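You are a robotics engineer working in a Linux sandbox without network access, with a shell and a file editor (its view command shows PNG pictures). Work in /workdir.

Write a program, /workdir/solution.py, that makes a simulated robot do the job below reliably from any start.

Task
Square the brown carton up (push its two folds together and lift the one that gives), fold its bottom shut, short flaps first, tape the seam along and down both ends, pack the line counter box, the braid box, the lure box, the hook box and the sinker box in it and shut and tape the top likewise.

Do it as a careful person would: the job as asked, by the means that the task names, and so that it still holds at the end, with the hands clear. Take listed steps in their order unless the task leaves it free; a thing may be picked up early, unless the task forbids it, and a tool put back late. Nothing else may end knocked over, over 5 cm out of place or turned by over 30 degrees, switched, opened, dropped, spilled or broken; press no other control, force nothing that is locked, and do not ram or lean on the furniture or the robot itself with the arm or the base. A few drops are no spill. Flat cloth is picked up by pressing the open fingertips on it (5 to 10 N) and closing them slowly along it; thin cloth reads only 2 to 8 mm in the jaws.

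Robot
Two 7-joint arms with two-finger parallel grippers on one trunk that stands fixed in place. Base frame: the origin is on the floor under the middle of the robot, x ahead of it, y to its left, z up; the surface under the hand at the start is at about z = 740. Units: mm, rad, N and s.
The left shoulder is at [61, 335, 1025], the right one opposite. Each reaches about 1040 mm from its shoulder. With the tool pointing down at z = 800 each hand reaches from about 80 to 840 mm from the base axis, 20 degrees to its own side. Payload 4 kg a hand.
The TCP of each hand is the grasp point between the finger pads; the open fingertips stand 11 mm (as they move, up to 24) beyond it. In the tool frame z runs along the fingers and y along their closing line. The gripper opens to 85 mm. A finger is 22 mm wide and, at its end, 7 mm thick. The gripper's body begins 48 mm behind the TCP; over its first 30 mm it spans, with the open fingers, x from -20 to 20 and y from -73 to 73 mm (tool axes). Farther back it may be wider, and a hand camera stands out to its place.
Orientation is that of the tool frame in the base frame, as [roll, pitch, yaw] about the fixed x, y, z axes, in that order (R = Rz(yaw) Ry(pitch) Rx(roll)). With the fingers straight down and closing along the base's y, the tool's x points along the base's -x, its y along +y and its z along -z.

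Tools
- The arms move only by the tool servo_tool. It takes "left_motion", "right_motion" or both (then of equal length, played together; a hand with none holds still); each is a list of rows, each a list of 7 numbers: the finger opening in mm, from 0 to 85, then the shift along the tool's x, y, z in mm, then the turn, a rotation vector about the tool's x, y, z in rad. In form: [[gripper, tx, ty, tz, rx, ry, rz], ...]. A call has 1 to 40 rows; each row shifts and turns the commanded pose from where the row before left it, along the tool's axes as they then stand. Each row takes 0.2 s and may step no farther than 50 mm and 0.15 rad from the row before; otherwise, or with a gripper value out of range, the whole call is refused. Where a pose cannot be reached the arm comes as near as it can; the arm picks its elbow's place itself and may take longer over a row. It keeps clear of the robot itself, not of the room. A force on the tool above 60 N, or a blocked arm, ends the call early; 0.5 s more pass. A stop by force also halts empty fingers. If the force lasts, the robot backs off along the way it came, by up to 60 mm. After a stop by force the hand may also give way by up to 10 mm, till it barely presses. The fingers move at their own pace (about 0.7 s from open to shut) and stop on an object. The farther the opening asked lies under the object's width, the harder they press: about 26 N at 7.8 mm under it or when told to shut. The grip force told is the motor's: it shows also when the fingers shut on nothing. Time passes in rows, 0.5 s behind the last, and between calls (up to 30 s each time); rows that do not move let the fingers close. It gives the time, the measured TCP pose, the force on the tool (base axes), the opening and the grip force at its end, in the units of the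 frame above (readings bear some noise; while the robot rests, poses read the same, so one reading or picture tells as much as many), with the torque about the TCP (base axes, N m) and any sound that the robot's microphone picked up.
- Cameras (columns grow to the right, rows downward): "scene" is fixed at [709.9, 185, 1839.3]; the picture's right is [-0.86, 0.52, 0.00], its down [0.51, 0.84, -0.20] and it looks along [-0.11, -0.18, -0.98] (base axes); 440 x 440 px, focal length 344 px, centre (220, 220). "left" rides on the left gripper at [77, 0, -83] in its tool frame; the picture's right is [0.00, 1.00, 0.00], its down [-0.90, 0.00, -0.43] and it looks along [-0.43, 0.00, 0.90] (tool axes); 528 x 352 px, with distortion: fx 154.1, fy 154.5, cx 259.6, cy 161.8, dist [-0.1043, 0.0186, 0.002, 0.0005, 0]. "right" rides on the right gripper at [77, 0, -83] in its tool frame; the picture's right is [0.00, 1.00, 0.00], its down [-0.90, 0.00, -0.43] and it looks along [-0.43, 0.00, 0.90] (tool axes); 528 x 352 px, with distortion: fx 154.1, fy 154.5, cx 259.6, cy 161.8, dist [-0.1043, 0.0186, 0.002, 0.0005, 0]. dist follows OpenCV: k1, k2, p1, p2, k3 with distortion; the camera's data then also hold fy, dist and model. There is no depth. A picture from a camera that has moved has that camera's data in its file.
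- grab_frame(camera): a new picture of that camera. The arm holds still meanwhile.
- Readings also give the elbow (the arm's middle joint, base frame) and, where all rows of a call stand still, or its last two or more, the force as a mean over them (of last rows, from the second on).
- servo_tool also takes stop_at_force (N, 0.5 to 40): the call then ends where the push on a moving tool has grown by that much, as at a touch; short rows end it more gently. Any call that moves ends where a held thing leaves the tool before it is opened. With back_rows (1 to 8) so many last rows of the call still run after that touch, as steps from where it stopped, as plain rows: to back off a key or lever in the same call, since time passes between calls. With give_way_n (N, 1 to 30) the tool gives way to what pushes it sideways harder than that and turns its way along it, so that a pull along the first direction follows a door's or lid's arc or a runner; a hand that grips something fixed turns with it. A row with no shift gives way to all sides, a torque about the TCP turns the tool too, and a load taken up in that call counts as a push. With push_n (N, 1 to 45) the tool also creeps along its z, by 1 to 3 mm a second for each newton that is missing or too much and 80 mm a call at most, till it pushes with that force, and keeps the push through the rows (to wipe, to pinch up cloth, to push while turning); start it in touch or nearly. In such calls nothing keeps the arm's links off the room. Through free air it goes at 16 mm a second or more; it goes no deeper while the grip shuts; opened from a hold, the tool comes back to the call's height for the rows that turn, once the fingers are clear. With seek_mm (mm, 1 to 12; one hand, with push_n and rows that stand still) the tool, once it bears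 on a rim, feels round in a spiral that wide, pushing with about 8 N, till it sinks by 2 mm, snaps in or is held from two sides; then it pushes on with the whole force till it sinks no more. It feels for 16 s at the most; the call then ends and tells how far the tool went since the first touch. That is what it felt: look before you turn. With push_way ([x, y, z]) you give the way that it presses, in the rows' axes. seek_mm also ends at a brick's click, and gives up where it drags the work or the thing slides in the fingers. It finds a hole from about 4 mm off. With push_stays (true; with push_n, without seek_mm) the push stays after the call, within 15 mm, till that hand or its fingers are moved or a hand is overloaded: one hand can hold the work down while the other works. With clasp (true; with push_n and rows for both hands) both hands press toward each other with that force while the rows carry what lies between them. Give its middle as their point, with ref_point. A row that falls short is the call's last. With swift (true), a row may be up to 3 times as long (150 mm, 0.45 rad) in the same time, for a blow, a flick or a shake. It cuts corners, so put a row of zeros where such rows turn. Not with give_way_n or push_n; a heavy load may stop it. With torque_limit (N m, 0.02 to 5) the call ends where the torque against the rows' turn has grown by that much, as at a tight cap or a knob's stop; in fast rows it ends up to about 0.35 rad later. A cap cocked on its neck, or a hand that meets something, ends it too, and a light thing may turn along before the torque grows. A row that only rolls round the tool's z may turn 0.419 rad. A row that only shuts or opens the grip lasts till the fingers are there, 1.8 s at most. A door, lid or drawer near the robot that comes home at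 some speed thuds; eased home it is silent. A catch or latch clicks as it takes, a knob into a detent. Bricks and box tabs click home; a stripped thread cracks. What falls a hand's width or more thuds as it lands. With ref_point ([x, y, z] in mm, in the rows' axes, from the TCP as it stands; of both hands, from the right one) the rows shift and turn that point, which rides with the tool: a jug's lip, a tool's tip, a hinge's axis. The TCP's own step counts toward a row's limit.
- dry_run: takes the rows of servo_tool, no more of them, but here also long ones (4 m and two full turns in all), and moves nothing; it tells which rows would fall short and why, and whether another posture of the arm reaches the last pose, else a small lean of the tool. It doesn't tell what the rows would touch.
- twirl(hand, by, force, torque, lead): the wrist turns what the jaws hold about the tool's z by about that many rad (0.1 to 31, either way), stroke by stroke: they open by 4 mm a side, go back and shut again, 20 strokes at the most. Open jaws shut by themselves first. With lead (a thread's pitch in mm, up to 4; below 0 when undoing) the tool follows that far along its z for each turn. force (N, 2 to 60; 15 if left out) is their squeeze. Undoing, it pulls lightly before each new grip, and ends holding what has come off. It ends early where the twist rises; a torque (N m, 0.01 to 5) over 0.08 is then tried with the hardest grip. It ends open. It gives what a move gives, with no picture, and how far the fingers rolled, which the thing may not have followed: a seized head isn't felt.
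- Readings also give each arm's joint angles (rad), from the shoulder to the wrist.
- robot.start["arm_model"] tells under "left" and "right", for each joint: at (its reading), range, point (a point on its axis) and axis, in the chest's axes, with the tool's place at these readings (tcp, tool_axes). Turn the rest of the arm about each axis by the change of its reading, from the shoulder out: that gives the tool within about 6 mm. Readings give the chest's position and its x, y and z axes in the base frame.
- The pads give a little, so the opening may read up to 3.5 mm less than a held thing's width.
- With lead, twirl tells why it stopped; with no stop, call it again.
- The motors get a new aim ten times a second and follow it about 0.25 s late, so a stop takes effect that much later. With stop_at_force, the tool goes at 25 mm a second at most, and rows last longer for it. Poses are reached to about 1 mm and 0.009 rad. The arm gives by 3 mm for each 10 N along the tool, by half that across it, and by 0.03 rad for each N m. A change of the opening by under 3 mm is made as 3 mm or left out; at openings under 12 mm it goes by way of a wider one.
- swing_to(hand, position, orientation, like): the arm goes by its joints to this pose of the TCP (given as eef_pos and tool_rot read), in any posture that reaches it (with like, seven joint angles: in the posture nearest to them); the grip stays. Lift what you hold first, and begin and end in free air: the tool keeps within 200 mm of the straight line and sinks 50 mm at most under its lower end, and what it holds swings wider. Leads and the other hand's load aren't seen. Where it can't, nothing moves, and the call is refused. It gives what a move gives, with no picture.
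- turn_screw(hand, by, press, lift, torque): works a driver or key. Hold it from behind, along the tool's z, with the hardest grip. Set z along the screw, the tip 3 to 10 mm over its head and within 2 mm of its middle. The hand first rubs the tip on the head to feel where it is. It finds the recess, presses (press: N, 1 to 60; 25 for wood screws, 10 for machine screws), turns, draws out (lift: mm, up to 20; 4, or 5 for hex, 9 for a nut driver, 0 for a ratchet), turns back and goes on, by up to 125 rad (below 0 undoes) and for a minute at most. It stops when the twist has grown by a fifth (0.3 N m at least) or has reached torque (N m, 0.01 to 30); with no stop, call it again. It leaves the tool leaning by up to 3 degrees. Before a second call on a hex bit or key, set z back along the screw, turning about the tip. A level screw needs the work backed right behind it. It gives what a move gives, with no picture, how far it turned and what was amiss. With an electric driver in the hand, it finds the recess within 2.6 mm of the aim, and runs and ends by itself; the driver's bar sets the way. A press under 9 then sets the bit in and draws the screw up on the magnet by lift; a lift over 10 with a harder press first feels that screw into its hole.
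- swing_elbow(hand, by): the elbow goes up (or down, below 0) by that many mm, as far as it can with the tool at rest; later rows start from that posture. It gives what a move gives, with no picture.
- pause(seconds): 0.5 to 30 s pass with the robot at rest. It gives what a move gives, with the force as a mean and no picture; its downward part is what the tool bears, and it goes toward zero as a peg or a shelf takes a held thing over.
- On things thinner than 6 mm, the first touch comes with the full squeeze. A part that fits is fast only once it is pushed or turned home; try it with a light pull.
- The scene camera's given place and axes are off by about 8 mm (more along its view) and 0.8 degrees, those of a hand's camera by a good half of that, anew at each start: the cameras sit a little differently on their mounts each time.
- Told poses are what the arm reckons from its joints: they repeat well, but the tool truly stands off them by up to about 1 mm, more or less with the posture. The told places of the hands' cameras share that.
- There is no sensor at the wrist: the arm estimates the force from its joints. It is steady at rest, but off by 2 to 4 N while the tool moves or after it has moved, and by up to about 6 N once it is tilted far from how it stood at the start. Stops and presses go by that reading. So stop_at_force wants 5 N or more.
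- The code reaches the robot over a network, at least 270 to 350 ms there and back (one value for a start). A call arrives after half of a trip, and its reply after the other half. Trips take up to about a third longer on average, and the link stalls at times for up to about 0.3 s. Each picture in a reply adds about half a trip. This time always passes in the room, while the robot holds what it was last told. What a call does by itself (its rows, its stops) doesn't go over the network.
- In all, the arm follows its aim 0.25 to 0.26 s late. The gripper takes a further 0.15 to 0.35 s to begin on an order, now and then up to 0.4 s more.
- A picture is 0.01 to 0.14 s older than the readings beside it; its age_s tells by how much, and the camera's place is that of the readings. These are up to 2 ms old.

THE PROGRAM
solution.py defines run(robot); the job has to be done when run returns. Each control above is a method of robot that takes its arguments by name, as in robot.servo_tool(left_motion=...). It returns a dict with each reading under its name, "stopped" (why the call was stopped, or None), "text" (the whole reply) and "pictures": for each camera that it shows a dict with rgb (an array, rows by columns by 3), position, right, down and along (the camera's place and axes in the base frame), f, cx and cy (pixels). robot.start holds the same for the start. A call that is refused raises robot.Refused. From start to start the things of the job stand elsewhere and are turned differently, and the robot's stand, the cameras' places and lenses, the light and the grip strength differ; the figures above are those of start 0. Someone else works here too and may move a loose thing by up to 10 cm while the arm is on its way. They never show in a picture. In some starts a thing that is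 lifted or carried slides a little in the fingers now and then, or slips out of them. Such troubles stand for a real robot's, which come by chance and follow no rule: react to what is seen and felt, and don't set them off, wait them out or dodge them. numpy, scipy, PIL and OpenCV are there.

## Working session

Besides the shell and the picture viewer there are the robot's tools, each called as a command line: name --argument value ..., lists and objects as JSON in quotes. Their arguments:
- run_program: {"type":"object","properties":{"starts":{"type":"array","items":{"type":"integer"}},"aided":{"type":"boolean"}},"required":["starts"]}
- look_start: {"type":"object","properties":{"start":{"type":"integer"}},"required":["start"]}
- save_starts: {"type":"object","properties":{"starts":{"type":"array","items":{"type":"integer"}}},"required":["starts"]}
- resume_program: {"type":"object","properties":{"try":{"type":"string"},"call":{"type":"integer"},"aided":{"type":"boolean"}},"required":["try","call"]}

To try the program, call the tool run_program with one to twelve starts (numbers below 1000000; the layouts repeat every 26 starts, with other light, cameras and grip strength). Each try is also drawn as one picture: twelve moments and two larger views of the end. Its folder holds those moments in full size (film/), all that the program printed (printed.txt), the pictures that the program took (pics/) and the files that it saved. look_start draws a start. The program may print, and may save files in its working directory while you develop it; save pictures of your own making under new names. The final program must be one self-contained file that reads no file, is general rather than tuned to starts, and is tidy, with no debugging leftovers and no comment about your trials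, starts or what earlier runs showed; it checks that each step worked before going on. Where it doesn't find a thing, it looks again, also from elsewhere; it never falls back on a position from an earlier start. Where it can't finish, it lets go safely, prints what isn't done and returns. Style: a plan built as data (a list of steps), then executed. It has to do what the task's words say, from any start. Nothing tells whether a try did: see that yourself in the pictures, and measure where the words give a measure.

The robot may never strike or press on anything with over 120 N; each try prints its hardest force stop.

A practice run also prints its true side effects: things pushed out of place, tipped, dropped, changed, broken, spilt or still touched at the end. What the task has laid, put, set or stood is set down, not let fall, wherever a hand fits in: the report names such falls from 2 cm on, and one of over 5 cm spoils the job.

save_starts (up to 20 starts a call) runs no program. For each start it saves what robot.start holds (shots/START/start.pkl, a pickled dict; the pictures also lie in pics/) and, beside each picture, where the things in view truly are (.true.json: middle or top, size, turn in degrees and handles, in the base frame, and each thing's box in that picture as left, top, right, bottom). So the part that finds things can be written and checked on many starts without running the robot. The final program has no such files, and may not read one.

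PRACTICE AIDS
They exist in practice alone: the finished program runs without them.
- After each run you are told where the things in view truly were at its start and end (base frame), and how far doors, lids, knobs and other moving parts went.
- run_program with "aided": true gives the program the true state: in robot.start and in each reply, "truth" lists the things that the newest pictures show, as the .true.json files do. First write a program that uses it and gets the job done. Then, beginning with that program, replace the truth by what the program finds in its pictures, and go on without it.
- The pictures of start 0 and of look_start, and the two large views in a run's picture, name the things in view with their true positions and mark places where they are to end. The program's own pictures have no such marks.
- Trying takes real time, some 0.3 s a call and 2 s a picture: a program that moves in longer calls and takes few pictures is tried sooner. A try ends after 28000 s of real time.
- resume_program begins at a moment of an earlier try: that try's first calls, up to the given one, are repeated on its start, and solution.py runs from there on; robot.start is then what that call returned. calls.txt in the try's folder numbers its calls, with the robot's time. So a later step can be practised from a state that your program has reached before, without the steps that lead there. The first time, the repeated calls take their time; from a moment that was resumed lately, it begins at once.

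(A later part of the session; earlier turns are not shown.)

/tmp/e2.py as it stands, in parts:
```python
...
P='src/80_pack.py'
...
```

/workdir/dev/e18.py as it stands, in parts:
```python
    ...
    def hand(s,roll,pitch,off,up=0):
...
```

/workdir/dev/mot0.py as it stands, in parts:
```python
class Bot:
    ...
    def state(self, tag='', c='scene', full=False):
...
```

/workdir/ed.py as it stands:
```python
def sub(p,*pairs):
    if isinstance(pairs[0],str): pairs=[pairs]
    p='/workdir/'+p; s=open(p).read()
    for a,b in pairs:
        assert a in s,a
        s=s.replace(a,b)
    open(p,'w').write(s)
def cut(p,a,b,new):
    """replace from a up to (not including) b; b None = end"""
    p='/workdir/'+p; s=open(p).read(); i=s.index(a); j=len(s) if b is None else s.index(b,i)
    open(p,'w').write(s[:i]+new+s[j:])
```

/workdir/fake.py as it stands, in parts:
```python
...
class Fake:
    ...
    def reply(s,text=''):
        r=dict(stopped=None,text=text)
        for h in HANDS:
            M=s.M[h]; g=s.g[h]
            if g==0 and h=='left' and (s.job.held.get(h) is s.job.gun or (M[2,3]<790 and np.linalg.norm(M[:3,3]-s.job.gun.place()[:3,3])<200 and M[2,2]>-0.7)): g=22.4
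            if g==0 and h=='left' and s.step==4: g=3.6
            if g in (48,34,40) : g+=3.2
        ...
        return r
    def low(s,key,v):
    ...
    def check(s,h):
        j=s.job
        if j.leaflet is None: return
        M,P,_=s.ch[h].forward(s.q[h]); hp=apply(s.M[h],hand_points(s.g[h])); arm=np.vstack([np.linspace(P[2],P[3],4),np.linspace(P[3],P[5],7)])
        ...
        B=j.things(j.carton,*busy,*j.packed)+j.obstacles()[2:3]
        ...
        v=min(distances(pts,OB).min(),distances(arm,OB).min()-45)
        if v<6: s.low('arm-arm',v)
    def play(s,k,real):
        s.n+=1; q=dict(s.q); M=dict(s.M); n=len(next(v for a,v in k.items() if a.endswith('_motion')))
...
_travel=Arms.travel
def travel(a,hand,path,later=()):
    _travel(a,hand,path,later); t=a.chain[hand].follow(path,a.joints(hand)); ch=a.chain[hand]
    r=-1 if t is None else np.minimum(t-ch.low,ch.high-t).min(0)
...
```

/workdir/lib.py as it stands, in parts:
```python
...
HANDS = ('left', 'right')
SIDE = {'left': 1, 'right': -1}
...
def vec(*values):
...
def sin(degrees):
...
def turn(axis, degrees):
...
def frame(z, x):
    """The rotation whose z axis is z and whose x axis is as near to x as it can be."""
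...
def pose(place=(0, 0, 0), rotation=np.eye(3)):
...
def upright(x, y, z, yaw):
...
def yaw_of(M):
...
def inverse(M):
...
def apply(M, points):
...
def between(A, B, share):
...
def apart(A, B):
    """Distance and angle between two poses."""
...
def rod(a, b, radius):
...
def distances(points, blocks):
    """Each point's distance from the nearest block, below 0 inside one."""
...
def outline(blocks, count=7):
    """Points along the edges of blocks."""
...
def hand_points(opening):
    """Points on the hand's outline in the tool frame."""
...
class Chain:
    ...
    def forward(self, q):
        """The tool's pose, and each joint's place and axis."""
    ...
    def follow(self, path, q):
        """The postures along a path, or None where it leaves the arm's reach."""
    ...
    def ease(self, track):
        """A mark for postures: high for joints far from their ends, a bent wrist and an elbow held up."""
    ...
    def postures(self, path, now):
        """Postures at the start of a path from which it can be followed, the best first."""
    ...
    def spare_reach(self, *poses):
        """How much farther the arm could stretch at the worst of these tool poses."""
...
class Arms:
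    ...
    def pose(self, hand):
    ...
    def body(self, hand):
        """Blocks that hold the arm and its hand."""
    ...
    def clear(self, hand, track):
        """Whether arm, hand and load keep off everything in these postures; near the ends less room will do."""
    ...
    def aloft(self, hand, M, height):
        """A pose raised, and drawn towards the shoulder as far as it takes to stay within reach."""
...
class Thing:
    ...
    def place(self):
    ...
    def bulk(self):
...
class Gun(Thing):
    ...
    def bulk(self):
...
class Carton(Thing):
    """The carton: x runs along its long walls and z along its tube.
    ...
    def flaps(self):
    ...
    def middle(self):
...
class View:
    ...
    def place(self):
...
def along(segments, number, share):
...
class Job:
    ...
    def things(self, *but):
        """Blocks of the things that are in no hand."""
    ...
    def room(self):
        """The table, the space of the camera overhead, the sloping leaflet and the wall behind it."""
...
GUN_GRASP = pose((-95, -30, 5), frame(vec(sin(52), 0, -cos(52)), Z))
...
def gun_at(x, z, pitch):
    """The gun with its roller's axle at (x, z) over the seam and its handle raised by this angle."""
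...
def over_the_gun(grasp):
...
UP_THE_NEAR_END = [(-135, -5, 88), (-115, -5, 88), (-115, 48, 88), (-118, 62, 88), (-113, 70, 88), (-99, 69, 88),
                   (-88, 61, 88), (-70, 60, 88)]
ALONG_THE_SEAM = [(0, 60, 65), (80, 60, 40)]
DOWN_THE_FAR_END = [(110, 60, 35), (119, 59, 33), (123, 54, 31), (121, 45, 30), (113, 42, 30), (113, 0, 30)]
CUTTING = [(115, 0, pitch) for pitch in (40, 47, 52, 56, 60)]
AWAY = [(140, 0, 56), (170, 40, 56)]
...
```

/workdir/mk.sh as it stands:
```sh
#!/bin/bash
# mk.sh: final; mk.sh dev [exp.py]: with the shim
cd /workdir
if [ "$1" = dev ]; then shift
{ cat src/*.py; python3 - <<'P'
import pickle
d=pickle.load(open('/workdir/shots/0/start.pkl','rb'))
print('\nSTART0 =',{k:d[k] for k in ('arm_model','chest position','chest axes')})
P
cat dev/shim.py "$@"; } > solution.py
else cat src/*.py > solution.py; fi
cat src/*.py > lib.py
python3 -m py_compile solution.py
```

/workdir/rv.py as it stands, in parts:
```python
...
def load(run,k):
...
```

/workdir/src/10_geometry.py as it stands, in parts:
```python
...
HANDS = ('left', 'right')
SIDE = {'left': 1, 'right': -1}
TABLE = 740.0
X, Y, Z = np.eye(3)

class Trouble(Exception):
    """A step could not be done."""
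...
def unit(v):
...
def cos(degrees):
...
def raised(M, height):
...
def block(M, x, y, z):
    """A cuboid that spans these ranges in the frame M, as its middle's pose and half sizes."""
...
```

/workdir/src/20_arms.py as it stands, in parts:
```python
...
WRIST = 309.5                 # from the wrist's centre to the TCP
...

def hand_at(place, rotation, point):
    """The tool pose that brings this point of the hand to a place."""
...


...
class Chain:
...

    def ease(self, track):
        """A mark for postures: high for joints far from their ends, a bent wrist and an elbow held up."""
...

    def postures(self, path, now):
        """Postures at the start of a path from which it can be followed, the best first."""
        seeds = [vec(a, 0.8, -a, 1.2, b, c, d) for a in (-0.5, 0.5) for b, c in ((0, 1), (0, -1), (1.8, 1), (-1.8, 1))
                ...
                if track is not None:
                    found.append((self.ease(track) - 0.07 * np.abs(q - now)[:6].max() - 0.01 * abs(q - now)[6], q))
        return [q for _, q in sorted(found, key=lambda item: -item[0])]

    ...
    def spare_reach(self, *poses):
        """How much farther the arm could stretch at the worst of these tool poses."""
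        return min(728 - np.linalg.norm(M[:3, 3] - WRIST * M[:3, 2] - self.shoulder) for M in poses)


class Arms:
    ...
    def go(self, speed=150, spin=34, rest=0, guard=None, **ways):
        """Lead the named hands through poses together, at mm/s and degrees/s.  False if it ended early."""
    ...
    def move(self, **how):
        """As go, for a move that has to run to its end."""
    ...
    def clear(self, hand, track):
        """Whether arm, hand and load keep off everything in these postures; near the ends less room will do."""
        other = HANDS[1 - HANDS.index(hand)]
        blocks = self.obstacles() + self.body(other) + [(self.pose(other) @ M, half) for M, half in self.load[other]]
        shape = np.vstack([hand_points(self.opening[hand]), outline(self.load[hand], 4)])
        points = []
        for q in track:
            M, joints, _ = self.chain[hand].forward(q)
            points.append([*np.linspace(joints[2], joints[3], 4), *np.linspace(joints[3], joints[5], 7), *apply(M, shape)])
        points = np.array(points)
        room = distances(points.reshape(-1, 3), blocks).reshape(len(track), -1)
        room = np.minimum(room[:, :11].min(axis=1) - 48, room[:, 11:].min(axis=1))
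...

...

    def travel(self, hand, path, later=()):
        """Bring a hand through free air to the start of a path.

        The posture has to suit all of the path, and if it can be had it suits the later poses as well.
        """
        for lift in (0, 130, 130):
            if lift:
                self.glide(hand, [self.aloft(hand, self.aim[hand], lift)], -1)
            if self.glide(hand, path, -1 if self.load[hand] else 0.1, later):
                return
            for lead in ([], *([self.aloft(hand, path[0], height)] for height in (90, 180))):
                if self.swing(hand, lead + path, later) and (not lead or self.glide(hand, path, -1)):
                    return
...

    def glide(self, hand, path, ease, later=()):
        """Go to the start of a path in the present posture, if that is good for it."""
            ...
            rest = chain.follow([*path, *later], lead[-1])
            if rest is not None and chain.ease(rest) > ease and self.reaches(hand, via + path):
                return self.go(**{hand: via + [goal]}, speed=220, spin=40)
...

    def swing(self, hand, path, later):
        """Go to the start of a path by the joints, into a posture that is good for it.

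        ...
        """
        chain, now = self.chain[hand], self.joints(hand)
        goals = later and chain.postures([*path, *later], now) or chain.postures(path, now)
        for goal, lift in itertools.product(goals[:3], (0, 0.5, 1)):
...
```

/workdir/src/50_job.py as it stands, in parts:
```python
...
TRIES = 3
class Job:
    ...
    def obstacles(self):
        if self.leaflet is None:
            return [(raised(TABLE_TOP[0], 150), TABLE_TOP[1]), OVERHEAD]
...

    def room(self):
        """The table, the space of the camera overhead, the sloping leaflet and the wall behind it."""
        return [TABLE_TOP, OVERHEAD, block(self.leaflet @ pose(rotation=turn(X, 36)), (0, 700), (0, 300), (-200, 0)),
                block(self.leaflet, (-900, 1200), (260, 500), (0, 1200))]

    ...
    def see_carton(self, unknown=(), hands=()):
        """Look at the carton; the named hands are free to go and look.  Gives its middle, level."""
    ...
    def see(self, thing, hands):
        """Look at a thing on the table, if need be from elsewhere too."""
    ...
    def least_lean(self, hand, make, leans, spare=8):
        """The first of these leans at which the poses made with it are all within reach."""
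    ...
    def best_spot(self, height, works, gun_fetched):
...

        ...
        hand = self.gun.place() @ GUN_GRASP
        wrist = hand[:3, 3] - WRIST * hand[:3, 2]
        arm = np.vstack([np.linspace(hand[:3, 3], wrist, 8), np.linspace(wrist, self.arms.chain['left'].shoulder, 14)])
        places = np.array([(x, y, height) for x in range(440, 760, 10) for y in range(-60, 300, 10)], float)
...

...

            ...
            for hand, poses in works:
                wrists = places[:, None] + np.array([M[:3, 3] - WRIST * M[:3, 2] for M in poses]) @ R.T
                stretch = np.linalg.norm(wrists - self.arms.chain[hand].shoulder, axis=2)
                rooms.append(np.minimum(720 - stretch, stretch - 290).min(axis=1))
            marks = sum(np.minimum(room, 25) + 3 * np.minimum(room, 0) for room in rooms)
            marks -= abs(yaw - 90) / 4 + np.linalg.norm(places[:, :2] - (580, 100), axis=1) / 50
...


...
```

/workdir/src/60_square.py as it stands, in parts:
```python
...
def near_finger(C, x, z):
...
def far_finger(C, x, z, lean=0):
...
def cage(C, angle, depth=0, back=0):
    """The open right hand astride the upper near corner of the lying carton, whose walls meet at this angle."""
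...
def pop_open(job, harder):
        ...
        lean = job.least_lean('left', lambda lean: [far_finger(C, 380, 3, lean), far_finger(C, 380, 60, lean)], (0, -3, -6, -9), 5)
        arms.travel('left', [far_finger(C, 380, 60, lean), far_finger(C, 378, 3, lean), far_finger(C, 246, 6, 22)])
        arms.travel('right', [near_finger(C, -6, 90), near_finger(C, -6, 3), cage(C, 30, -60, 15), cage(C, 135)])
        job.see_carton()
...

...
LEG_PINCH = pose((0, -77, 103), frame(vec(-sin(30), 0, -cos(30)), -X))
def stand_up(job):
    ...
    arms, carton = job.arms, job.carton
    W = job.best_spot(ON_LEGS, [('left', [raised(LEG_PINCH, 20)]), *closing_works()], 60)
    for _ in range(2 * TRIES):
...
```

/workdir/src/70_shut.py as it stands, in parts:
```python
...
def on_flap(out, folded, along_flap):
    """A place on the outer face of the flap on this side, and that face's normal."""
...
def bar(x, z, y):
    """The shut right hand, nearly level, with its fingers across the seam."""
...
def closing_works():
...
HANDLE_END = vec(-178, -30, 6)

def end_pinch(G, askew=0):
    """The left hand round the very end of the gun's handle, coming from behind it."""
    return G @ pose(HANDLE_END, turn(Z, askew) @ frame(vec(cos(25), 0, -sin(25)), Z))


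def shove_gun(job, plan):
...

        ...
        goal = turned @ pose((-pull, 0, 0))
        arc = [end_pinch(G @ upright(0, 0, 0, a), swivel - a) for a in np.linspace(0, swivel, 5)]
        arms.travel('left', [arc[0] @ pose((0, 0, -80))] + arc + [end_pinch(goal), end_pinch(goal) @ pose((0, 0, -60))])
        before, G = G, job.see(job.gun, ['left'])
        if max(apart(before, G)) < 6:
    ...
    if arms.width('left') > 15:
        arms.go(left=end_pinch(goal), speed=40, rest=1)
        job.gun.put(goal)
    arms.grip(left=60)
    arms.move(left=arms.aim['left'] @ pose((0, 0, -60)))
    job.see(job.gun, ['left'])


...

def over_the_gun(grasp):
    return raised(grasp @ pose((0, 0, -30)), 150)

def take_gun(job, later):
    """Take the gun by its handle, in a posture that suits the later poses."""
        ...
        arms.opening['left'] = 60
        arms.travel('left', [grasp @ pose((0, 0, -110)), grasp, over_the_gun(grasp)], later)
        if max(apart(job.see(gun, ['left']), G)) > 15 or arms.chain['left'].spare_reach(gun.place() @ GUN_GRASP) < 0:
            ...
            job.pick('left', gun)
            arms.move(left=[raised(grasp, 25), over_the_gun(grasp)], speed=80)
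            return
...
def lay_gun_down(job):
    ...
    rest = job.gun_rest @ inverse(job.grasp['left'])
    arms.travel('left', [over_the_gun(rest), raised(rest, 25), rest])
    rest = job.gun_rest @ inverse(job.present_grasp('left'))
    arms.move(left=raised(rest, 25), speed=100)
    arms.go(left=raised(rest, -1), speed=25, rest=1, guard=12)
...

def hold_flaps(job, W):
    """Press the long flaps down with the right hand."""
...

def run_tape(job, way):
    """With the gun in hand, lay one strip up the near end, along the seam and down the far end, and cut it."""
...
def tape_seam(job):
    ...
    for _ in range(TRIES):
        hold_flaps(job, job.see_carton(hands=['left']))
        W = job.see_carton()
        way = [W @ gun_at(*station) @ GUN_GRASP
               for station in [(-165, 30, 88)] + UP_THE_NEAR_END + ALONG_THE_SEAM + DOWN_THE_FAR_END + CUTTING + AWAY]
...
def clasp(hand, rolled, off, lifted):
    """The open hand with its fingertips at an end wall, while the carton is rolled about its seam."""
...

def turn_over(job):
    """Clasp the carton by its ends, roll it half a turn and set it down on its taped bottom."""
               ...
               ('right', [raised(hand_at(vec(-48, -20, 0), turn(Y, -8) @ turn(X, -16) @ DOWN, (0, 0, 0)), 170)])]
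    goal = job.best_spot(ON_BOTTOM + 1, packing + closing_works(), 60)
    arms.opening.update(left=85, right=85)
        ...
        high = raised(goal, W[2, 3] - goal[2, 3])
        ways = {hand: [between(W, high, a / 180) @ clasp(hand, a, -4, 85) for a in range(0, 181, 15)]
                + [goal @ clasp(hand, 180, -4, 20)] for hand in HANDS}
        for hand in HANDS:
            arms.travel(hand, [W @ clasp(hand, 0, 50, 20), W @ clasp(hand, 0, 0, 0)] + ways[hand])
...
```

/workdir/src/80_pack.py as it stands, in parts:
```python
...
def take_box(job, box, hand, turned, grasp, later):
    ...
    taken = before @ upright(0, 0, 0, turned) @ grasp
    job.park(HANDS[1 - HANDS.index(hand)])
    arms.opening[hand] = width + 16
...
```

```bash
cd /workdir
cat > /tmp/t.py <<'EOF'
import sys; sys.path.insert(0,'/workdir')
from rv import *
from lib import *
np.set_printoptions(precision=2,suppress=True,linewidth=200)
job,views,rec=load('040',3)
a=job.arms; ch=a.chain['left']; W=job.carton.middle(); W=upright(*W[:3,3],yaw_of(W))
way=[W@gun_at(*s)@GUN_GRASP for s in [(-165,30,88)]+UP_THE_NEAR_END+ALONG_THE_SEAM+DOWN_THE_FAR_END+CUTTING+AWAY]
G=upright(1044.8,60.8,769,322.2)@GUN_GRASP
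q=np.array([37,121,98,74,141,-98,-194])/100; A=over_the_gun(G)
print(apart(A,way[0]))
for nm,mid in (('direct',[]),('round',[between(A,way[0],.5)@pose(rotation=turn(Z,180))])):
    t=ch.follow([A]+mid+way,q); print(nm,None if t is None else (ch.ease(t),t.min(0),t.max(0)))
    for p in ch.postures([G@pose((0,0,-110)),G,A]+mid+way,q): t=ch.follow([G@pose((0,0,-110)),G,A]+mid+way,p); print('  ',p,'%.2f'%ch.ease(t),t[-20])
print(ch.postures(way,q))
EOF
cat rv.py | head -20; python /tmp/t.py
```

```text
# replay of looks: job,views=load(run,k)
import sys,pickle,glob,json,cv2,numpy as np,types,functools
import lib,tools
from lib import *
np.set_printoptions(precision=1,suppress=True,linewidth=200)
_s=open('/workdir/dev/shim.py').read(); exec(_s[_s.index('def restore'):_s.index('_take,_sc')])
@functools.lru_cache(99)
def data(run):
    run=glob.glob(f'/workdir/runs/{run}*')[0]; D=pickle.load(open(run+'/dev.pkl','rb')); P=sorted(glob.glob(run+'/pics/*.png'),key=lambda p:int(p.split('/')[-1].split('_')[0]))
    return D,P[-(max(v[1] for l in D['looks'] for v in l['views'])+1):]
def load(run,k):
    D,P=data(run); l=D['looks'][k]; job=Job(types.SimpleNamespace(start=tools.start(4))); restore(job,l['job'])
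    V=[]
    for cam,i,arms in l['views']:
        assert cam in P[i]; V.append(View(cam,tools.loadpic(P[i]),job.mounts,arms)); V[-1].path=P[i]
    return job,V,l
def draw(v,things,others=(),k=2):
    im=cv2.resize(cv2.imread(v.path),None,fx=k,fy=k,interpolation=cv2.INTER_CUBIC)
    for t in things:
        for p in v.pixels(along(wires(t),*v.edge_spots(t,others,3))): cv2.circle(im,tuple(int(x) for x in (p+0.5)*k),1,(255,255,0),-1)
(np.float64(408.0269230373046), np.float64(145.76459313044015))
direct (np.float64(0.2077552950553695), array([ 0.13,  0.17,  0.98,  0.74,  1.4 , -1.64, -1.94]), array([ 1.51,  1.21,  1.57,  2.24,  2.42, -0.58,  1.34]))
   [ 0.4   1.22  0.85  1.11  1.23 -0.95 -1.5 ] 0.14 [ 1.39  0.85  1.51  1.11  2.46 -1.2  -0.39]
   [ 0.13  1.1   0.17  1.09  1.69 -0.58 -1.44] -0.09 [ 1.25  0.64  0.94  1.11  3.02 -1.07 -0.71]
   [-0.13  1.15 -0.41  1.08  2.43 -0.3  -1.78] -0.08 [ 1.25  0.64  0.94  1.11  3.02 -1.07 -0.71]
   [-0.33  1.35 -1.06  1.07  0.97  0.35  0.16] -0.03 [ 0.34  0.74 -1.09  1.06  1.29  1.5   1.75]
   [-0.19  1.18 -0.57  1.08  2.82 -0.25 -2.05] -0.09 [ 1.25  0.64  0.94  1.11  3.02 -1.07 -0.71]
   [-0.14  1.15 -0.45  1.08 -0.64  0.29  1.32] -0.09 [0.86 0.54 0.12 1.09 0.49 1.12 2.07]
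   [-0.03  1.11 -0.19  1.09 -1.09  0.39  1.59] -0.08 [1.04 0.55 0.47 1.1  0.25 1.08 2.21]
   [ 0.17  1.11  0.28  1.1  -1.54  0.64  1.72] -0.09 [ 1.24  0.63  0.91  1.11 -0.09  1.06  2.41]
   [-0.33  1.35 -1.06  1.07 -2.16 -0.35 -2.99] -0.12 [ 0.33  0.74 -1.1   1.06 -1.85 -1.5  -1.39]
   [-0.25  1.23 -0.75  1.07 -2.92 -0.25 -2.46] -0.11 [ 0.51  0.6  -0.58  1.07 -2.21 -1.29 -1.29]
round None
[array([ 1.28,  1.03,  1.54,  0.77,  2.32, -1.36, -0.59]), array([ 0.66,  0.87, -0.76,  0.72,  1.19,  1.48,  1.84]), array([ 0.63,  0.9 , -0.89,  0.72, -1.85, -1.52, -1.32]), array([ 1.13,  0.83,  0.73,  0.76, -0.04,  1.22,  2.26]), array([0.92, 0.78, 0.1 , 0.74, 0.5 , 1.26, 2.04]), array([ 0.81,  0.79, -0.24,  0.73,  0.77,  1.33,  1.94]), array([ 1.27,  0.98,  1.39,  0.77, -0.67,  1.31,  2.5 ]), array([ 0.89,  0.78, -0.01,  0.74, -2.56, -1.28, -1.14])]
```

```bash
cd /workdir && cat >> rv.py <<'EOF'
def set_arms(job,**qs):
    a=job.arms; a.told=dict(a.told)
    for h,(q,g) in qs.items():
        q=np.array(q)/100; M=a.chain[h].forward(q)[0]; a.aim[h]=M; a.opening[h]=g
        a.told.update({h+'_eef_pos':M[:3,3],h+'_tool_rot':Rotation.from_matrix(M[:3,:3]).as_euler('xyz'),h+'_joint angles':q,h+'_grip_width':g})
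def rooms(job,hand,track):
    a=job.arms; o=HANDS[1-HANDS.index(hand)]; out={}
    groups=dict(room=job.room()[:2],leaflet=job.room()[2:3],wall=job.room()[3:],things=job.things(),other=a.body(o))
    for q in track:
        M,J,_=a.chain[hand].forward(q); parts=dict(arm=(np.array([*np.linspace(J[2],J[3],4),*np.linspace(J[3],J[5],7)]),48),hand=(apply(M,hand_points(a.opening[hand])),0))
        if a.load[hand]: parts['load']=(apply(M,outline(a.load[hand],4)),0)
        v=min((distances(p,b).min()-r,n,g) for n,(p,r) in parts.items() for g,b in groups.items())
        print('%s %.0f %s-%s'%(M[:3,3].round(),*v),end='; ')
    print()
EOF
cat >> /tmp/t.py <<'EOF'
print('----')
set_arms(job,left=([37,121,98,74,141,-98,-194],22),right=([159,113,106,180,-70,-31,-45],0))
a.load['left']=[(inverse(G)@M,h) for M,h in [(upright(1044.8,60.8,769,322.2)@inverse(job.gun.place())@M,h) for M,h in job.gun.bulk()]]
np.set_printoptions(precision=0)
for extra in (None,0,100,170):
    s,g=a.aim['left'],way[0]; top=max(s[2,3],g[2,3]); via=[] if extra is None else [a.aloft('left',M,top+extra-M[2,3]) for M in (s,g)]
    t=ch.follow([s]+via+[g],q); print(extra,t is not None and a.clear('left',t)); t is not None and rooms(job,'left',t[::2])
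EOF
python /tmp/t.py | sed -n '/----/,$p'
```

```text
----
None False
[932. 111. 947.] 72 arm-other; [866.  59. 981.] 54 arm-other; [ 800.    8. 1014.] 22 arm-other; [ 733.  -44. 1047.] -14 arm-other; [ 667.  -95. 1080.] -47 arm-other; 
0 False
[932. 111. 947.] 72 arm-other; [ 919.  114. 1047.] 96 arm-other; [ 882.   89. 1097.] 95 arm-other; [ 820.   37. 1097.] 65 arm-other; [ 758.  -16. 1097.] 26 arm-other; [ 696.  -68. 1097.] -20 arm-other; [ 634. -121. 1097.] -54 arm-other; 
100 False
[932. 111. 947.] 72 arm-other; [ 905.  117. 1047.] 91 arm-other; [ 878.  124. 1147.] 107 arm-other; [ 835.  103. 1197.] 108 arm-room; [ 777.   53. 1197.] 72 arm-room; [ 719.    4. 1197.] 50 arm-room; [ 661.  -46. 1197.] 15 arm-other; [ 602.  -96. 1197.] -34 arm-other; [ 634. -121. 1097.] -55 arm-other; 
170 False
[932. 111. 947.] 72 arm-other; [ 894.  120. 1054.] 89 arm-other; [ 855.  130. 1161.] 104 arm-other; [ 816.  140. 1267.] 58 arm-room; [ 760.   95. 1267.] 18 arm-room; [ 704.   49. 1267.] -11 arm-room; [ 647.    3. 1267.] -23 arm-room; [ 591.  -42. 1267.] -12 arm-room; [ 581.  -79. 1225.] -28 arm-other; [ 616. -107. 1140.] -49 arm-other; 
```

```bash
cd /workdir && cat > /tmp/e5.py <<'EOF'
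from ed import sub,cut
A='src/20_arms.py'
sub(A,('''    def postures(self, path, now):
        """Postures at the start of a path from which it can be followed, the best first."""''','''    def links(self, q):
        """Points along the arm from the middle of the upper arm to the wrist."""
        joints = self.forward(q)[1]
        return np.vstack([np.linspace(joints[2], joints[3], 4), np.linspace(joints[3], joints[5], 7)])

    def postures(self, path, now, other_arm=()):
        """Postures at the start of a path from which it can be followed, the best first."""'''),
('''                    found.append((self.ease(track) - 0.07 * np.abs(q - now)[:6].max() - 0.01 * abs(q - now)[6], q))''',
'''                    change = 0.07 * np.abs(q - now)[:6].max() + 0.01 * abs(q - now)[6]
                    found.append((self.ease(track, other_arm) - change, q))'''),
("rest is not None and chain.ease(rest) > ease and","rest is not None and chain.ease(rest, self.body(OTHER[hand])) > ease and"),
('''        chain, now = self.chain[hand], self.joints(hand)
        goals = later and chain.postures([*path, *later], now) or chain.postures(path, now)''',
'''        chain, now, other_arm = self.chain[hand], self.joints(hand), self.body(OTHER[hand])
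        goals = later and chain.postures([*path, *later], now, other_arm) or chain.postures(path, now, other_arm)'''),
("        other = HANDS[1 - HANDS.index(hand)]\n        blocks","        other, chain = OTHER[hand], self.chain[hand]\n        blocks"),
('''        points = []
        for q in track:
            M, joints, _ = self.chain[hand].forward(q)
            points.append([*np.linspace(joints[2], joints[3], 4), *np.linspace(joints[3], joints[5], 7), *apply(M, shape)])
        points = np.array(points)
''','''        points = np.array([np.vstack([chain.links(q), apply(chain.forward(q)[0], shape)]) for q in track])
'''))
cut(A,'    def ease(self, track):','    def links(','''    def ease(self, track, other_arm):
        """A mark for postures: high for joints far from their ends, a bent wrist, a high elbow and a free arm."""
        room = min(np.minimum(track - self.low, self.high - track).min(), 0.15 + np.abs(track[:, 5]).min() / 2)
        links = np.array([self.links(q) for q in track[::-2]])
        free = distances(links.reshape(-1, 3), other_arm).min() - 48
        return min(room, 0.35) + min(links[:, 3, 2].min() - 1250, 0) / 1000 + min(free - 30, 0) / 150

''')
sub('src/10_geometry.py',("SIDE = {'left': 1, 'right': -1}\n","SIDE = {'left': 1, 'right': -1}\nOTHER = {'left': 'right', 'right': 'left'}\n"))
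sub('src/80_pack.py',("HANDS[1 - HANDS.index(hand)]","OTHER[hand]"))
sub('src/50_job.py',('''        """The table, the space of the camera overhead, the sloping leaflet and the wall behind it."""''',
'''        """The table, the overhead camera's space, the sloping leaflet, the wall and the clutter beyond the gun."""'''),
("block(self.leaflet, (-900, 1200), (260, 500), (0, 1200))]","block(self.leaflet, (-900, 1200), (260, 500), (0, 1200)),\n                block(self.gun_home, (-200, 600), (100, 700), (-30, 60))]"),
("        if self.leaflet is None:","        if self.gun_home is None:"))
T='src/70_shut.py'
cut(T,'def over_the_gun(grasp):','def take_gun','''def way_up(grasp):
    """The gun's way off the table: first nearer, for the stretched arm can hardly lift it."""
    back = -unit(grasp[:3, 2] * (1, 1, 0))
    return [pose(nearer * back + height * Z) @ grasp for nearer, height in ((3, 8), (60, 22), (100, 150))]


''')
sub(T,("grasp, over_the_gun(grasp)], later)","grasp, *way_up(grasp)], later)"),
("arms.move(left=[raised(grasp, 25), over_the_gun(grasp)], speed=80)","arms.move(left=way_up(grasp), speed=45)"),
("arms.travel('left', [over_the_gun(rest), raised(rest, 25), rest])","arms.travel('left', [*way_up(rest)[::-1], rest])"),
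("arms.move(left=raised(rest, 25), speed=100)","arms.move(left=way_up(rest)[1::-1], speed=60)"),
('''        hold_flaps(job, job.see_carton(hands=['left']))
        W = job.see_carton()
''','''        W = hold_flaps(job)
'''))
cut(T,'def hold_flaps(job, W):','def run_tape','''def hold_flaps(job):
    """Press the long flaps down with the right hand; gives the carton's middle.

    The fingertips keep pace with the far flap's edge, for if they slid on it they would drag the carton along.
    """
    arms, carton = job.arms, job.carton
    arms.opening['right'] = 0
    for _ in range(TRIES):
        W = job.see_carton({8: (30, 92), 10: (30, 92)}, ['left'])
        edges = [on_flap(-Y, folded, Carton.FLAP)[0] for folded in np.linspace(min(carton.flaps[3], 88), 90, 7)]
        way = [W @ bar(40, z - 1.5 * k, y - 12) for k, (_, y, z) in enumerate(edges)]
        above = W @ bar(40, 75 + Carton.FLAP * cos(min(carton.flaps[1::2])), edges[0][1] - 12)
        arms.travel('right', [above] + way + [W @ bar(40, 75, 110), W @ bar(-60, 75, 110), W @ bar(-60, 45, -2)])
        arms.move(right=way, speed=40, rest=1)
        carton.flaps[:] = 88
        W = job.see_carton({8: (60, 92), 10: (60, 92)})
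        if min(carton.flaps[1::2]) > 80 and -26 < apply(inverse(W) @ arms.pose('right'), (-11, 0, 24))[1] < -2:
            return W
        arms.move(right=above, speed=60)
    raise Trouble('the flaps cannot be held shut')


''')
sub('fake.py',("if j.leaflet is None: return","if j.gun_home is None: return"))
EOF
PYTHONPATH=. python /tmp/e5.py && ./mk.sh dev && time bash all.sh
```

```text
0 sw 36 19s
1 sw 17 12s 4 stand_up limit q7 4;
2 sw 32 14s 10 set_box_in limit q5 4;
3 sw 34 14s 3 pop_open arm-arm -1; 12 take_box limit q5 4; 12 set_box_in limit q5 3;
4 sw 23 11s
5 sw 30 12s
6 sw 38 13s 3 pop_open arm-arm 6; 9 set_box_in limit q5 3;
7 sw 21 12s
8 sw 30 14s
9 sw 37 12s
10 sw 29 12s 6 fold_long_flaps l REACH -8;
11 TROUBLE 7 the left arm finds no way to [ 698. -136. 1097.] in ['tape_seam:1609', 'with_gun:1517', '<lambda>:1609', 'run_tape:1561', 'travel:70'] sw 12 12s 6 fold_long_flaps l REACH -12;
12 sw 19 13s 11 take_box arm-arm 4;
13 TROUBLE 7 the left arm finds no way to [ 579. -196. 1097.] in ['tape_seam:1609', 'with_gun:1517', '<lambda>:1609', 'run_tape:1561', 'travel:70'] sw 16 9s
14 sw 34 12s
15 sw 35 14s 11 set_box_in limit q5 3; 12 set_box_in limit q5 3;
16 sw 32 14s
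17 sw 40 15s 9 set_box_in limit q5 5; 15 fold_long_flaps limit q5 3;
18 sw 35 12s
19 sw 43 14s
20 sw 34 13s
21 sw 44 21s 10 set_box_in limit q5 3;
22 sw 29 12s
23 sw 31 13s
24 TROUBLE 17 the left arm finds no way to [822.  88. 809.] in ['push_gun_home:1458', 'shove_gun:1416', 'travel:70'] sw 46 15s
25 TROUBLE 8 the left arm finds no way to [651. 366. 892.] in ['turn_over:1638', 'travel:70'] sw 19 14s 3 pop_open r hand-thing -4; 7 take_gun arm-arm 6;
real	2m58.379s
user	5m45.951s
sys	0m1.766s
```

```bash
cd /workdir && python - <<'EOF'
from ed import sub
sub('fake.py',("    _travel(a,hand,path,later); t=","""    try: _travel(a,hand,path,later)
    except Trouble:
        if len(sys.argv)<6:
            import rv; np.set_printoptions(precision=0); ch=a.chain[hand]; P=ch.postures(path,a.joints(hand),a.body(OTHER[hand])); print('  spare',[round(ch.spare_reach(M)) for M in path],'postures',len(P),'carton',job.carton.state[[0,1,3]],'gun',job.gun.state[[0,1,3]],job.gun_home[:2,3])
            for q in P[:2]: print('  ',100*q,end=' '); rv.rooms(job,hand,[q])
            if hasattr(f,'pre'): print('  before',f.pre)
        raise
    f.pre=(100*a.joints(hand),a.aim[hand][:3,3]); t="""))
EOF
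OMP_NUM_THREADS=1 python fake.py 11 13 > /tmp/a.txt & OMP_NUM_THREADS=1 python fake.py 24 25 10; wait; cat /tmp/a.txt
```

```text
  spare [192, 117, 117, 117, 117, 117, 70, 126] postures 9 carton [680.  50.  95.] gun [1056.   -8.  -29.] [1099.  -32.]
   [ 31. 111.  19. 154.  50. -73. -43.] [822.  88. 809.] -1 hand-things; 
   [ 61. 123.  73. 155.  52. -93. -92.] [822.  88. 809.] -1 hand-things; 
  before (array([  -2.,  105.,   48.,  116.,  190., -154.,  -88.]), array([ 677., -238.,  870.]))
24 slide [-14.   2.  15.] r6 gun [-44.  24.  10.] [600.   0.  80.] [680.  50.  95.] TROUBLE 17 the left arm finds no way to [822.  88. 809.] in ['push_gun_home:1458', 'shove_gun:1416', 'travel:70'] sw 46 15s
  spare [27, 55, 52, 16, -6, -14, -9, 6, 26, 48, 67, 76, 72, 54, 21, 29] postures 0 carton [620. 190.  80.] gun [1068.  143.  -37.] [1113.  111.]
  before (array([   9.,   53.,    6.,  194., -133.,   86.,  224.]), array([543., -87., 944.]))
25 slide [-109.   24.    5.] r-6 gun [-44.  33.  20.] [620. 190.  80.] TROUBLE 8 the left arm finds no way to [651. 366. 892.] in ['turn_over:1638', 'travel:70'] sw 19 14s 3 pop_open r hand-thing -4; 7 take_gun arm-arm 6;
10 slide [-14.  14.   5.] r5 gun [0. 0. 4.] [640. 150.  90.] [640. 140.  90.] sw 29 12s 6 fold_long_flaps l REACH -8;
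  spare [-12, 26, 41, 17, 9, 8, 19, 30, 43, 200, 314, 322, 324, 328, 333, 336, 348, 338, 326, 314, 303, 291, 305, 283] postures 6 carton [670.  50. 100.] gun [1075.   59.  -26.] [1165.   15.]
   [ 81. 111. -62.   6. 114. 156. 221.] [ 697. -135. 1097.] -11 arm-other; 
   [ 83. 110.  12.   6.  41. 156. 224.] [ 697. -135. 1097.] -14 arm-other; 
  before (array([  4., 113., -32., 109., -34.,   9.,  74.]), array([899., 112., 842.]))
11 slide [-27.  17.  10.] r-2 gun [-90.  44.  14.] [670.  50. 100.] TROUBLE 7 the left arm finds no way to [ 698. -136. 1097.] in ['tape_seam:1609', 'with_gun:1517', '<lambda>:1609', 'run_tape:1561', 'travel:70'] sw 12 12s 6 fold_long_flaps l REACH -12;
  spare [45, 82, 95, 70, 61, 60, 69, 80, 92, 219, 286, 282, 280, 281, 285, 289, 300, 301, 298, 293, 288, 282, 285, 258] postures 6 carton [600. -10.  85.] gun [1054.    3.  -31.] [1092.  -20.]
   [ 70.  88. -91.  78. 126. 142. 192.] [ 579. -196. 1097.] -13 arm-other; 
   [  71.   87.  -88.   78. -190. -141. -122.] [ 579. -196. 1097.] -13 arm-other; 
  before (array([ -6., 120., -65., 109., 101.,  16., -35.]), array([883.,  71., 842.]))
13 slide [ 0.  0. -5.] r10 gun [-39.  23.  20.] [600. -10.  85.] TROUBLE 7 the left arm finds no way to [ 579. -196. 1097.] in ['tape_seam:1609', 'with_gun:1517', '<lambda>:1609', 'run_tape:1561', 'travel:70'] sw 16 9s
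```

```bash
cd /workdir && cat > /tmp/e6.py <<'EOF'
from ed import sub,cut
A='src/20_arms.py'
sub(A,('''    def travel(self, hand, path, later=()):
        """Bring a hand through free air to the start of a path.

        The posture has to suit all of the path, and if it can be had it suits the later poses as well.
        """
''','''    def travel(self, hand, path, later=(), others=()):
        """Bring a hand through free air to the start of a path.

        The posture has to suit all of the path.  As far as can be, it also suits the later poses
        and leaves the other arm room for the poses named as others.
        """
        taken = self.body(OTHER[hand]) + [rod(self.chain[OTHER[hand]].shoulder, wrist(M), 85) for M in others]
'''),
("self.glide(hand, path, -1 if self.load[hand] else 0.1, later)","self.glide(hand, path, -1 if self.load[hand] else 0.1, later, taken)"),
("self.swing(hand, lead + path, later)","self.swing(hand, lead + path, later, taken)"),
("def glide(self, hand, path, ease, later=()):","def glide(self, hand, path, ease, later=(), taken=()):"),
("chain.ease(rest, self.body(OTHER[hand]))","chain.ease(rest, taken)"),
("def swing(self, hand, path, later):","def swing(self, hand, path, later, taken):"),
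("chain, now, other_arm = self.chain[hand], self.joints(hand), self.body(OTHER[hand])","chain, now = self.chain[hand], self.joints(hand)"),
("other_arm","taken"),
("np.linalg.norm(M[:3, 3] - WRIST * M[:3, 2] - self.shoulder)","np.linalg.norm(wrist(M) - self.shoulder)"),
('''def hand_at(''','''def wrist(M):
    return M[:3, 3] - WRIST * M[:3, 2]


def hand_at('''))
sub('src/50_job.py',('''        wrist = hand[:3, 3] - WRIST * hand[:3, 2]
        arm = np.vstack([np.linspace(hand[:3, 3], wrist, 8), np.linspace(wrist, self.arms.chain['left'].shoulder, 14)])''',
'''        arm = np.vstack([np.linspace(hand[:3, 3], wrist(hand), 8), np.linspace(wrist(hand), self.arms.chain['left'].shoulder, 14)])'''),
("np.array([M[:3, 3] - WRIST * M[:3, 2] for M in poses])","np.array([wrist(M) for M in poses])"))
T='src/70_shut.py'
sub(T,("W @ bar(-60, 75, 110), W @ bar(-60, 45, -2)])","W @ bar(-60, 75, 110), W @ bar(-60, 45, -2)],\n                    others=[W @ gun_at(x, z, 88) @ GUN_GRASP for x, z in ((-165, 30), (-115, -5), (-70, 60))])"),
('''def end_pinch(G, askew=0):
    """The left hand round the very end of the gun's handle, coming from behind it."""
    return G @ pose(HANDLE_END, turn(Z, askew) @ frame(vec(cos(25), 0, -sin(25)), Z))''',
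'''def end_pinch(G, askew=0, pitch=25):
    """The left hand round the very end of the gun's handle, pointing along it and down by the pitch."""
    return G @ pose(HANDLE_END, turn(Z, askew) @ frame(vec(cos(pitch), 0, -sin(pitch)), Z))'''),
('''        arc = [end_pinch(G @ upright(0, 0, 0, a), swivel - a) for a in np.linspace(0, swivel, 5)]
        arms.travel('left', [arc[0] @ pose((0, 0, -80))] + arc + [end_pinch(goal), end_pinch(goal) @ pose((0, 0, -60))])
''','''        pitch = job.least_lean('left', lambda pitch: [end_pinch(G, swivel, pitch), end_pinch(goal, 0, pitch)], (49, 41, 33, 25), 12)
        arc = [end_pinch(G @ upright(0, 0, 0, a), swivel - a, pitch) for a in np.linspace(0, swivel, 5)]
        pulled = end_pinch(goal, 0, pitch)
        arms.travel('left', [arc[0] @ pose((12, 0, -65))] + arc + [pulled, pulled @ pose((12, 0, -65))])
'''),("arms.go(left=end_pinch(goal), speed=40, rest=1)","arms.go(left=pulled, speed=40, rest=1)"),
('''    arms.move(left=arms.aim['left'] @ pose((0, 0, -60)))
    job.see(job.gun''','''    arms.move(left=arms.aim['left'] @ pose((12, 0, -65)), speed=60)
    job.see(job.gun'''),
('''        ways = {hand: [between(W, high, a / 180) @ clasp(hand, a, -4, 85) for a in range(0, 181, 15)]
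                + [goal @ clasp(hand, 180, -4, 20)] for hand in HANDS}
''','''
        def roll(hand, nearer):
            return [between(W, high, a / 180) @ pose(nearer * sin(a) * Y) @ clasp(hand, a, -4, 85) for a in range(0, 181, 15)]

        nearer = max(job.least_lean(hand, lambda nearer: roll(hand, nearer), (0, 25, 50, 75), 15) for hand in HANDS)
        ways = {hand: roll(hand, nearer) + [goal @ clasp(hand, 180, -4, 20)] for hand in HANDS}
'''))
sub('src/60_square.py',("far_finger(C, 378, 3, lean), far_finger(C, 246, 6, 22)])","far_finger(C, 378, 3, lean), far_finger(C, 246, 6, 22)],\n                    others=[near_finger(C, 24, 140)])"),
("cage(C, 30, -60, 15), cage(C, 135)])","near_finger(C, 24, 140), cage(C, 135)],\n                    others=[far_finger(C, 275, 6, 16)])"))
sub('fake.py',("def travel(a,hand,path,later=()):","def travel(a,hand,path,later=(),**k):"),("_travel(a,hand,path,later)","_travel(a,hand,path,later,**k)"))
EOF
PYTHONPATH=. python /tmp/e6.py && ./mk.sh dev && time bash all.sh
```

```text
0 sw 39 19s
1 sw 22 12s 4 stand_up limit q7 4;
2 sw 32 13s 10 set_box_in limit q5 4;
3 TROUBLE 2 the tape gun is out of reach in [] sw 1 0s 2 shove_gun l hand-thing -10;
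4 sw 26 11s
5 sw 38 11s
6 sw 40 11s 9 set_box_in limit q5 3;
7 TROUBLE 2 the tape gun is out of reach in [] sw 0 1s 2 shove_gun l hand-thing -7;
8 sw 39 13s
9 sw 39 11s
10 TROUBLE 2 the tape gun is out of reach in [] sw 1 1s 2 shove_gun l hand-thing -7;
11 sw 42 14s 3 pop_open l REACH 98; 7 run_tape limit q4 3;
12 sw 26 11s 11 take_box arm-arm 4;
13 TROUBLE 7 the left arm finds no way to [ 579. -196. 1097.] in ['tape_seam:1619', 'with_gun:1526', '<lambda>:1619', 'run_tape:1571', 'travel:70'] sw 17 9s
14 sw 43 12s
15 TROUBLE 2 the tape gun is out of reach in [] sw 0 1s 2 shove_gun l hand-thing -10;
16 sw 37 13s
17 sw 45 15s 9 set_box_in limit q5 5; 15 fold_long_flaps limit q5 3;
18 TROUBLE 2 the tape gun is out of reach in [] sw 1 1s 2 shove_gun l hand-thing -11;
19 TROUBLE 2 the tape gun is out of reach in [] sw 0 1s 2 shove_gun l hand-thing -7;
20 sw 34 12s
21 sw 42 17s 10 set_box_in limit q5 3;
22 sw 38 10s
23 sw 38 12s 2 shove_gun l hand-thing -10; 7 shove_gun l hand-thing -10; 16 shove_gun l hand-thing -10;
24 sw 44 13s
25 TROUBLE 8 the left arm finds no way to [651. 366. 892.] in ['turn_over:1652', 'travel:70'] sw 20 13s 3 pop_open r hand-thing -4; 7 take_gun arm-arm 6;
real	2m10.226s
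user	4m16.859s
sys	0m1.226s
```

```bash
cd /workdir && sed -i 's/M\[2,2\]>-0.7/M[2,2]>-0.8/g' fake.py; export OMP_NUM_THREADS=1; python fake.py 3 13 7 11 > /tmp/a.txt & python fake.py 25 23 15; wait; cat /tmp/a.txt
```

```text
  spare [27, 55, 52, 27, 15, 16, 27, 45, 66, 86, 100, 104, 92, 64, 21, 29] postures 0 carton [620. 190.  80.] gun [1068.  143.  -37.] [1113.  111.]
  before (array([ -58.,   77.,  -97.,  192.,  264.,  -35., -154.]), array([543., -87., 944.]))
25 slide [-109.   24.    5.] r-6 gun [-44.  33.  20.] [620. 190.  80.] TROUBLE 8 the left arm finds no way to [651. 366. 892.] in ['turn_over:1652', 'travel:70'] sw 20 13s 3 pop_open r hand-thing -4; 7 take_gun arm-arm 6;
23 slide [12. 16.  0.] r14 gun [0. 0. 2.] [600. 130.  90.] [600. 130.  90.] sw 34 12s
15 slide [ 0.  0. 15.] r7 gun [0. 0. 7.] [640.  80.  95.] [640.  80.  90.] sw 37 12s 11 set_box_in limit q5 3; 12 set_box_in limit q5 3;
3 sw 39 13s 3 pop_open arm-arm -18; 12 take_box limit q5 4; 12 set_box_in limit q5 3;
  spare [45, 82, 95, 70, 61, 60, 69, 80, 92, 219, 286, 282, 280, 281, 285, 289, 300, 301, 298, 293, 288, 282, 285, 258] postures 6 carton [600. -10.  85.] gun [1054.    3.  -31.] [1092.  -20.]
   [ 70.  88. -91.  78. 126. 142. 192.] [ 579. -196. 1097.] -13 arm-other; 
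   [  71.   87.  -88.   78. -190. -141. -122.] [ 579. -196. 1097.] -14 arm-other; 
  before (array([ -6., 120., -65., 109., 101.,  16., -35.]), array([883.,  71., 842.]))
13 TROUBLE 7 the left arm finds no way to [ 579. -196. 1097.] in ['tape_seam:1619', 'with_gun:1526', '<lambda>:1619', 'run_tape:1571', 'travel:70'] sw 17 9s
7 sw 32 11s
11 sw 42 15s 3 pop_open l REACH 98; 7 run_tape limit q4 3;
```

```bash
cd /workdir && python - <<'EOF'
from ed import sub
sub('src/50_job.py',('''                stretch = np.linalg.norm(wrists - self.arms.chain[hand].shoulder, axis=2)
                rooms.append(np.minimum(720 - stretch, stretch - 290).min(axis=1))
''','''                arms = wrists - self.arms.chain[hand].shoulder
                stretch = np.linalg.norm(arms, axis=2)
                elbow = np.arccos(np.clip((stretch - 78600 / stretch) / 628, -1, 1))
                bend = np.arccos((arms * (np.array([M[:3, 2] for M in poses]) @ R.T)).sum(axis=2) / stretch) - elbow
                crossing = 130 + SIDE[hand] * wrists[..., 1]
                rooms.append(np.min([720 - stretch, stretch - 290, 150 * (1.85 - bend), crossing], axis=(0, 2)))
'''))
sub('src/60_square.py',("[('left', [raised(LEG_PINCH, 20)]), *closing_works()]","[('left', [raised(LEG_PINCH, 20)]), *closing_works(), *clasping_works(0)]"))
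sub('src/70_shut.py',("packing + closing_works(), 60)","packing + closing_works() + clasping_works(180), 60)"),
('''def turn_over(job):''','''def clasping_works(rolled):
    return [(hand, [clasp(hand, rolled, 50, 20), clasp(hand, rolled, 0, 85)]) for hand in HANDS]


def turn_over(job):'''))
sub('fake.py',("        if v<6: s.low('arm-arm',v)","""        if v<6: s.low('arm-arm',v)
        if v<-3 and len(sys.argv)<6: print('   arm-arm',h,M[:3,3],100*s.q[h],100*s.q[o],distances(pts,OB).min(),distances(arm,OB).argmin(),[distances(arm,[b]).min().round() for b in OB])"""))
EOF
./mk.sh dev; export OMP_NUM_THREADS=1; python fake.py 3 13 > /tmp/a.txt & python fake.py 25 11 24; wait; cat /tmp/a.txt
```

```text
25 slide [-109.   24.    5.] r-6 gun [-44.  33.  20.] [670. 110. 100.] TROUBLE 5 a move ended early (out of reach) in ['fold_short_flaps:1349'] sw 8 9s 3 pop_open r hand-thing -4; 5 fold_short_flaps r REACH -13;
11 slide [-27.  17.  10.] r-2 gun [-90.  44.  14.] [670.  70.  95.] [690.  50.  90.] sw 34 14s 3 pop_open l REACH 98; 7 take_gun l arm-thing 2; 7 lay_gun_down l arm-thing 1; 7 let_go l arm-thing 1;
24 slide [-14.   2.  15.] r6 gun [-44.  24.  10.] [590.   0.  75.] [680.  60.  90.] sw 49 14s 7 take_gun arm-arm 2; 7 run_tape arm-arm -2;
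   arm-arm left [633. 300. 766.] [ 52. 111.  98. 138. -95. 115. -21.] [ 64.  70. -37. 154.  29.  95. -31.] 194.63926625599228 3 [np.float64(302.0), np.float64(57.0), np.float64(36.0), np.float64(197.0), np.float64(239.0)]
   arm-arm right [391.  58. 864.] [ 64.  69. -37. 153.  28.  97. -31.] [ 52. 111.  98. 138. -95. 115. -21.] 27.58777149934107 10 [np.float64(35.0), np.float64(43.0), np.float64(310.0), np.float64(408.0), np.float64(456.0)]
   arm-arm left [618. 285. 766.] [ 56. 109.  97. 143. -95. 115. -21.] [ 64.  68. -37. 152.  28. 100. -30.] 182.6210735436196 3 [np.float64(297.0), np.float64(46.0), np.float64(28.0), np.float64(179.0), np.float64(228.0)]
   arm-arm right [391.  58. 879.] [ 64.  67. -38. 152.  27. 101. -30.] [ 56. 109.  97. 143. -95. 115. -21.] 18.17950175442273 10 [np.float64(35.0), np.float64(34.0), np.float64(299.0), np.float64(406.0), np.float64(454.0)]
   arm-arm left [603. 270. 766.] [ 53. 109.  94. 141. -95. 122. -21.] [ 63.  66. -38. 150.  27. 103. -29.] 176.8326389062963 3 [np.float64(312.0), np.float64(59.0), np.float64(36.0), np.float64(172.0), np.float64(219.0)]
   arm-arm right [391.  58. 891.] [ 63.  66. -38. 150.  27. 104. -29.] [ 53. 109.  94. 141. -95. 122. -21.] 12.438611703463815 10 [np.float64(40.0), np.float64(45.0), np.float64(311.0), np.float64(404.0), np.float64(453.0)]
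   arm-arm left [605. 271. 766.] [ 52. 109.  94. 140. -94. 123. -21.] [ 63.  65. -38. 150.  27. 104. -29.] 180.8579910066173 3 [np.float64(317.0), np.float64(64.0), np.float64(38.0), np.float64(170.0), np.float64(216.0)]
   arm-arm right [391.  58. 889.] [ 63.  66. -38. 150.  27. 103. -29.] [ 52. 109.  94. 140. -94. 123. -21.] 14.670514702221224 10 [np.float64(40.0), np.float64(47.0), np.float64(314.0), np.float64(404.0), np.float64(453.0)]
   arm-arm left [621. 288. 766.] [ 56. 109.  98. 143. -95. 113. -21.] [ 64.  67. -38. 151.  27. 101. -30.] 186.76650429449535 3 [np.float64(299.0), np.float64(46.0), np.float64(27.0), np.float64(172.0), np.float64(222.0)]
   arm-arm right [391.  58. 876.] [ 64.  68. -37. 152.  27. 100. -30.] [ 56. 109.  98. 143. -95. 113. -21.] 20.511105437949738 10 [np.float64(34.0), np.float64(31.0), np.float64(296.0), np.float64(405.0), np.float64(454.0)]
   arm-arm left [637. 304. 766.] [ 51. 111.  97. 136. -94. 116. -21.] [ 64.  69. -37. 153.  28.  97. -31.] 202.78472665023813 3 [np.float64(311.0), np.float64(62.0), np.float64(40.0), np.float64(194.0), np.float64(233.0)]
   arm-arm right [391.  58. 858.] [ 64.  70. -37. 154.  29.  95. -31.] [ 51. 111.  97. 136. -94. 116. -21.] 32.14028815413929 10 [np.float64(38.0), np.float64(49.0), np.float64(315.0), np.float64(408.0), np.float64(457.0)]
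3 slide [0. 0. 0.] r22 gun [0. 0. 3.] [500. 120. 100.] [530.  90.  95.] sw 38 13s 3 pop_open arm-arm -18; 7 run_tape limit q7 3; 12 take_box limit q5 4; 12 set_box_in limit q5 3;
   arm-arm left [ 418. -142.  789.] [ 136.  117.   58.   94.   -7.  135. -200.] [ -51.   22.   33.  216.  223. -137.  -70.] 35.86807169345883 10 [np.float64(182.0), np.float64(267.0), np.float64(92.0), np.float64(99.0), np.float64(42.0)]
   arm-arm left [ 418. -142.  774.] [ 136.  120.   58.   94.   -7.  132. -201.] [ -51.   22.   33.  216.  223. -137.  -70.] 45.18671414734963 10 [np.float64(182.0), np.float64(275.0), np.float64(99.0), np.float64(107.0), np.float64(40.0)]
   arm-arm left [ 418. -142.  774.] [ 136.  120.   58.   94.   -7.  132. -201.] [ -51.   22.   33.  216.  223. -137.  -70.] 45.18671414734963 10 [np.float64(182.0), np.float64(275.0), np.float64(99.0), np.float64(107.0), np.float64(40.0)]
   arm-arm left [ 418. -142.  774.] [ 136.  120.   58.   94.   -7.  132. -201.] [ -51.   22.   33.  216.  223. -137.  -70.] 45.18671414734963 10 [np.float64(182.0), np.float64(275.0), np.float64(99.0), np.float64(107.0), np.float64(40.0)]
   arm-arm left [ 418. -142.  774.] [ 136.  120.   58.   94.   -7.  132. -201.] [ -51.   22.   33.  216.  223. -137.  -70.] 45.18671414734963 10 [np.float64(182.0), np.float64(275.0), np.float64(99.0), np.float64(107.0), np.float64(40.0)]
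   arm-arm left [ 418. -142.  774.] [ 136.  120.   58.   94.   -7.  132. -201.] [ -51.   22.   33.  216.  223. -137.  -70.] 45.18671414734963 10 [np.float64(182.0), np.float64(275.0), np.float64(99.0), np.float64(107.0), np.float64(40.0)]
13 slide [ 0.  0. -5.] r10 gun [-39.  23.  20.] [600.  30.  80.] [670.  90.  95.] sw 39 12s 11 take_box arm-arm -5;
```

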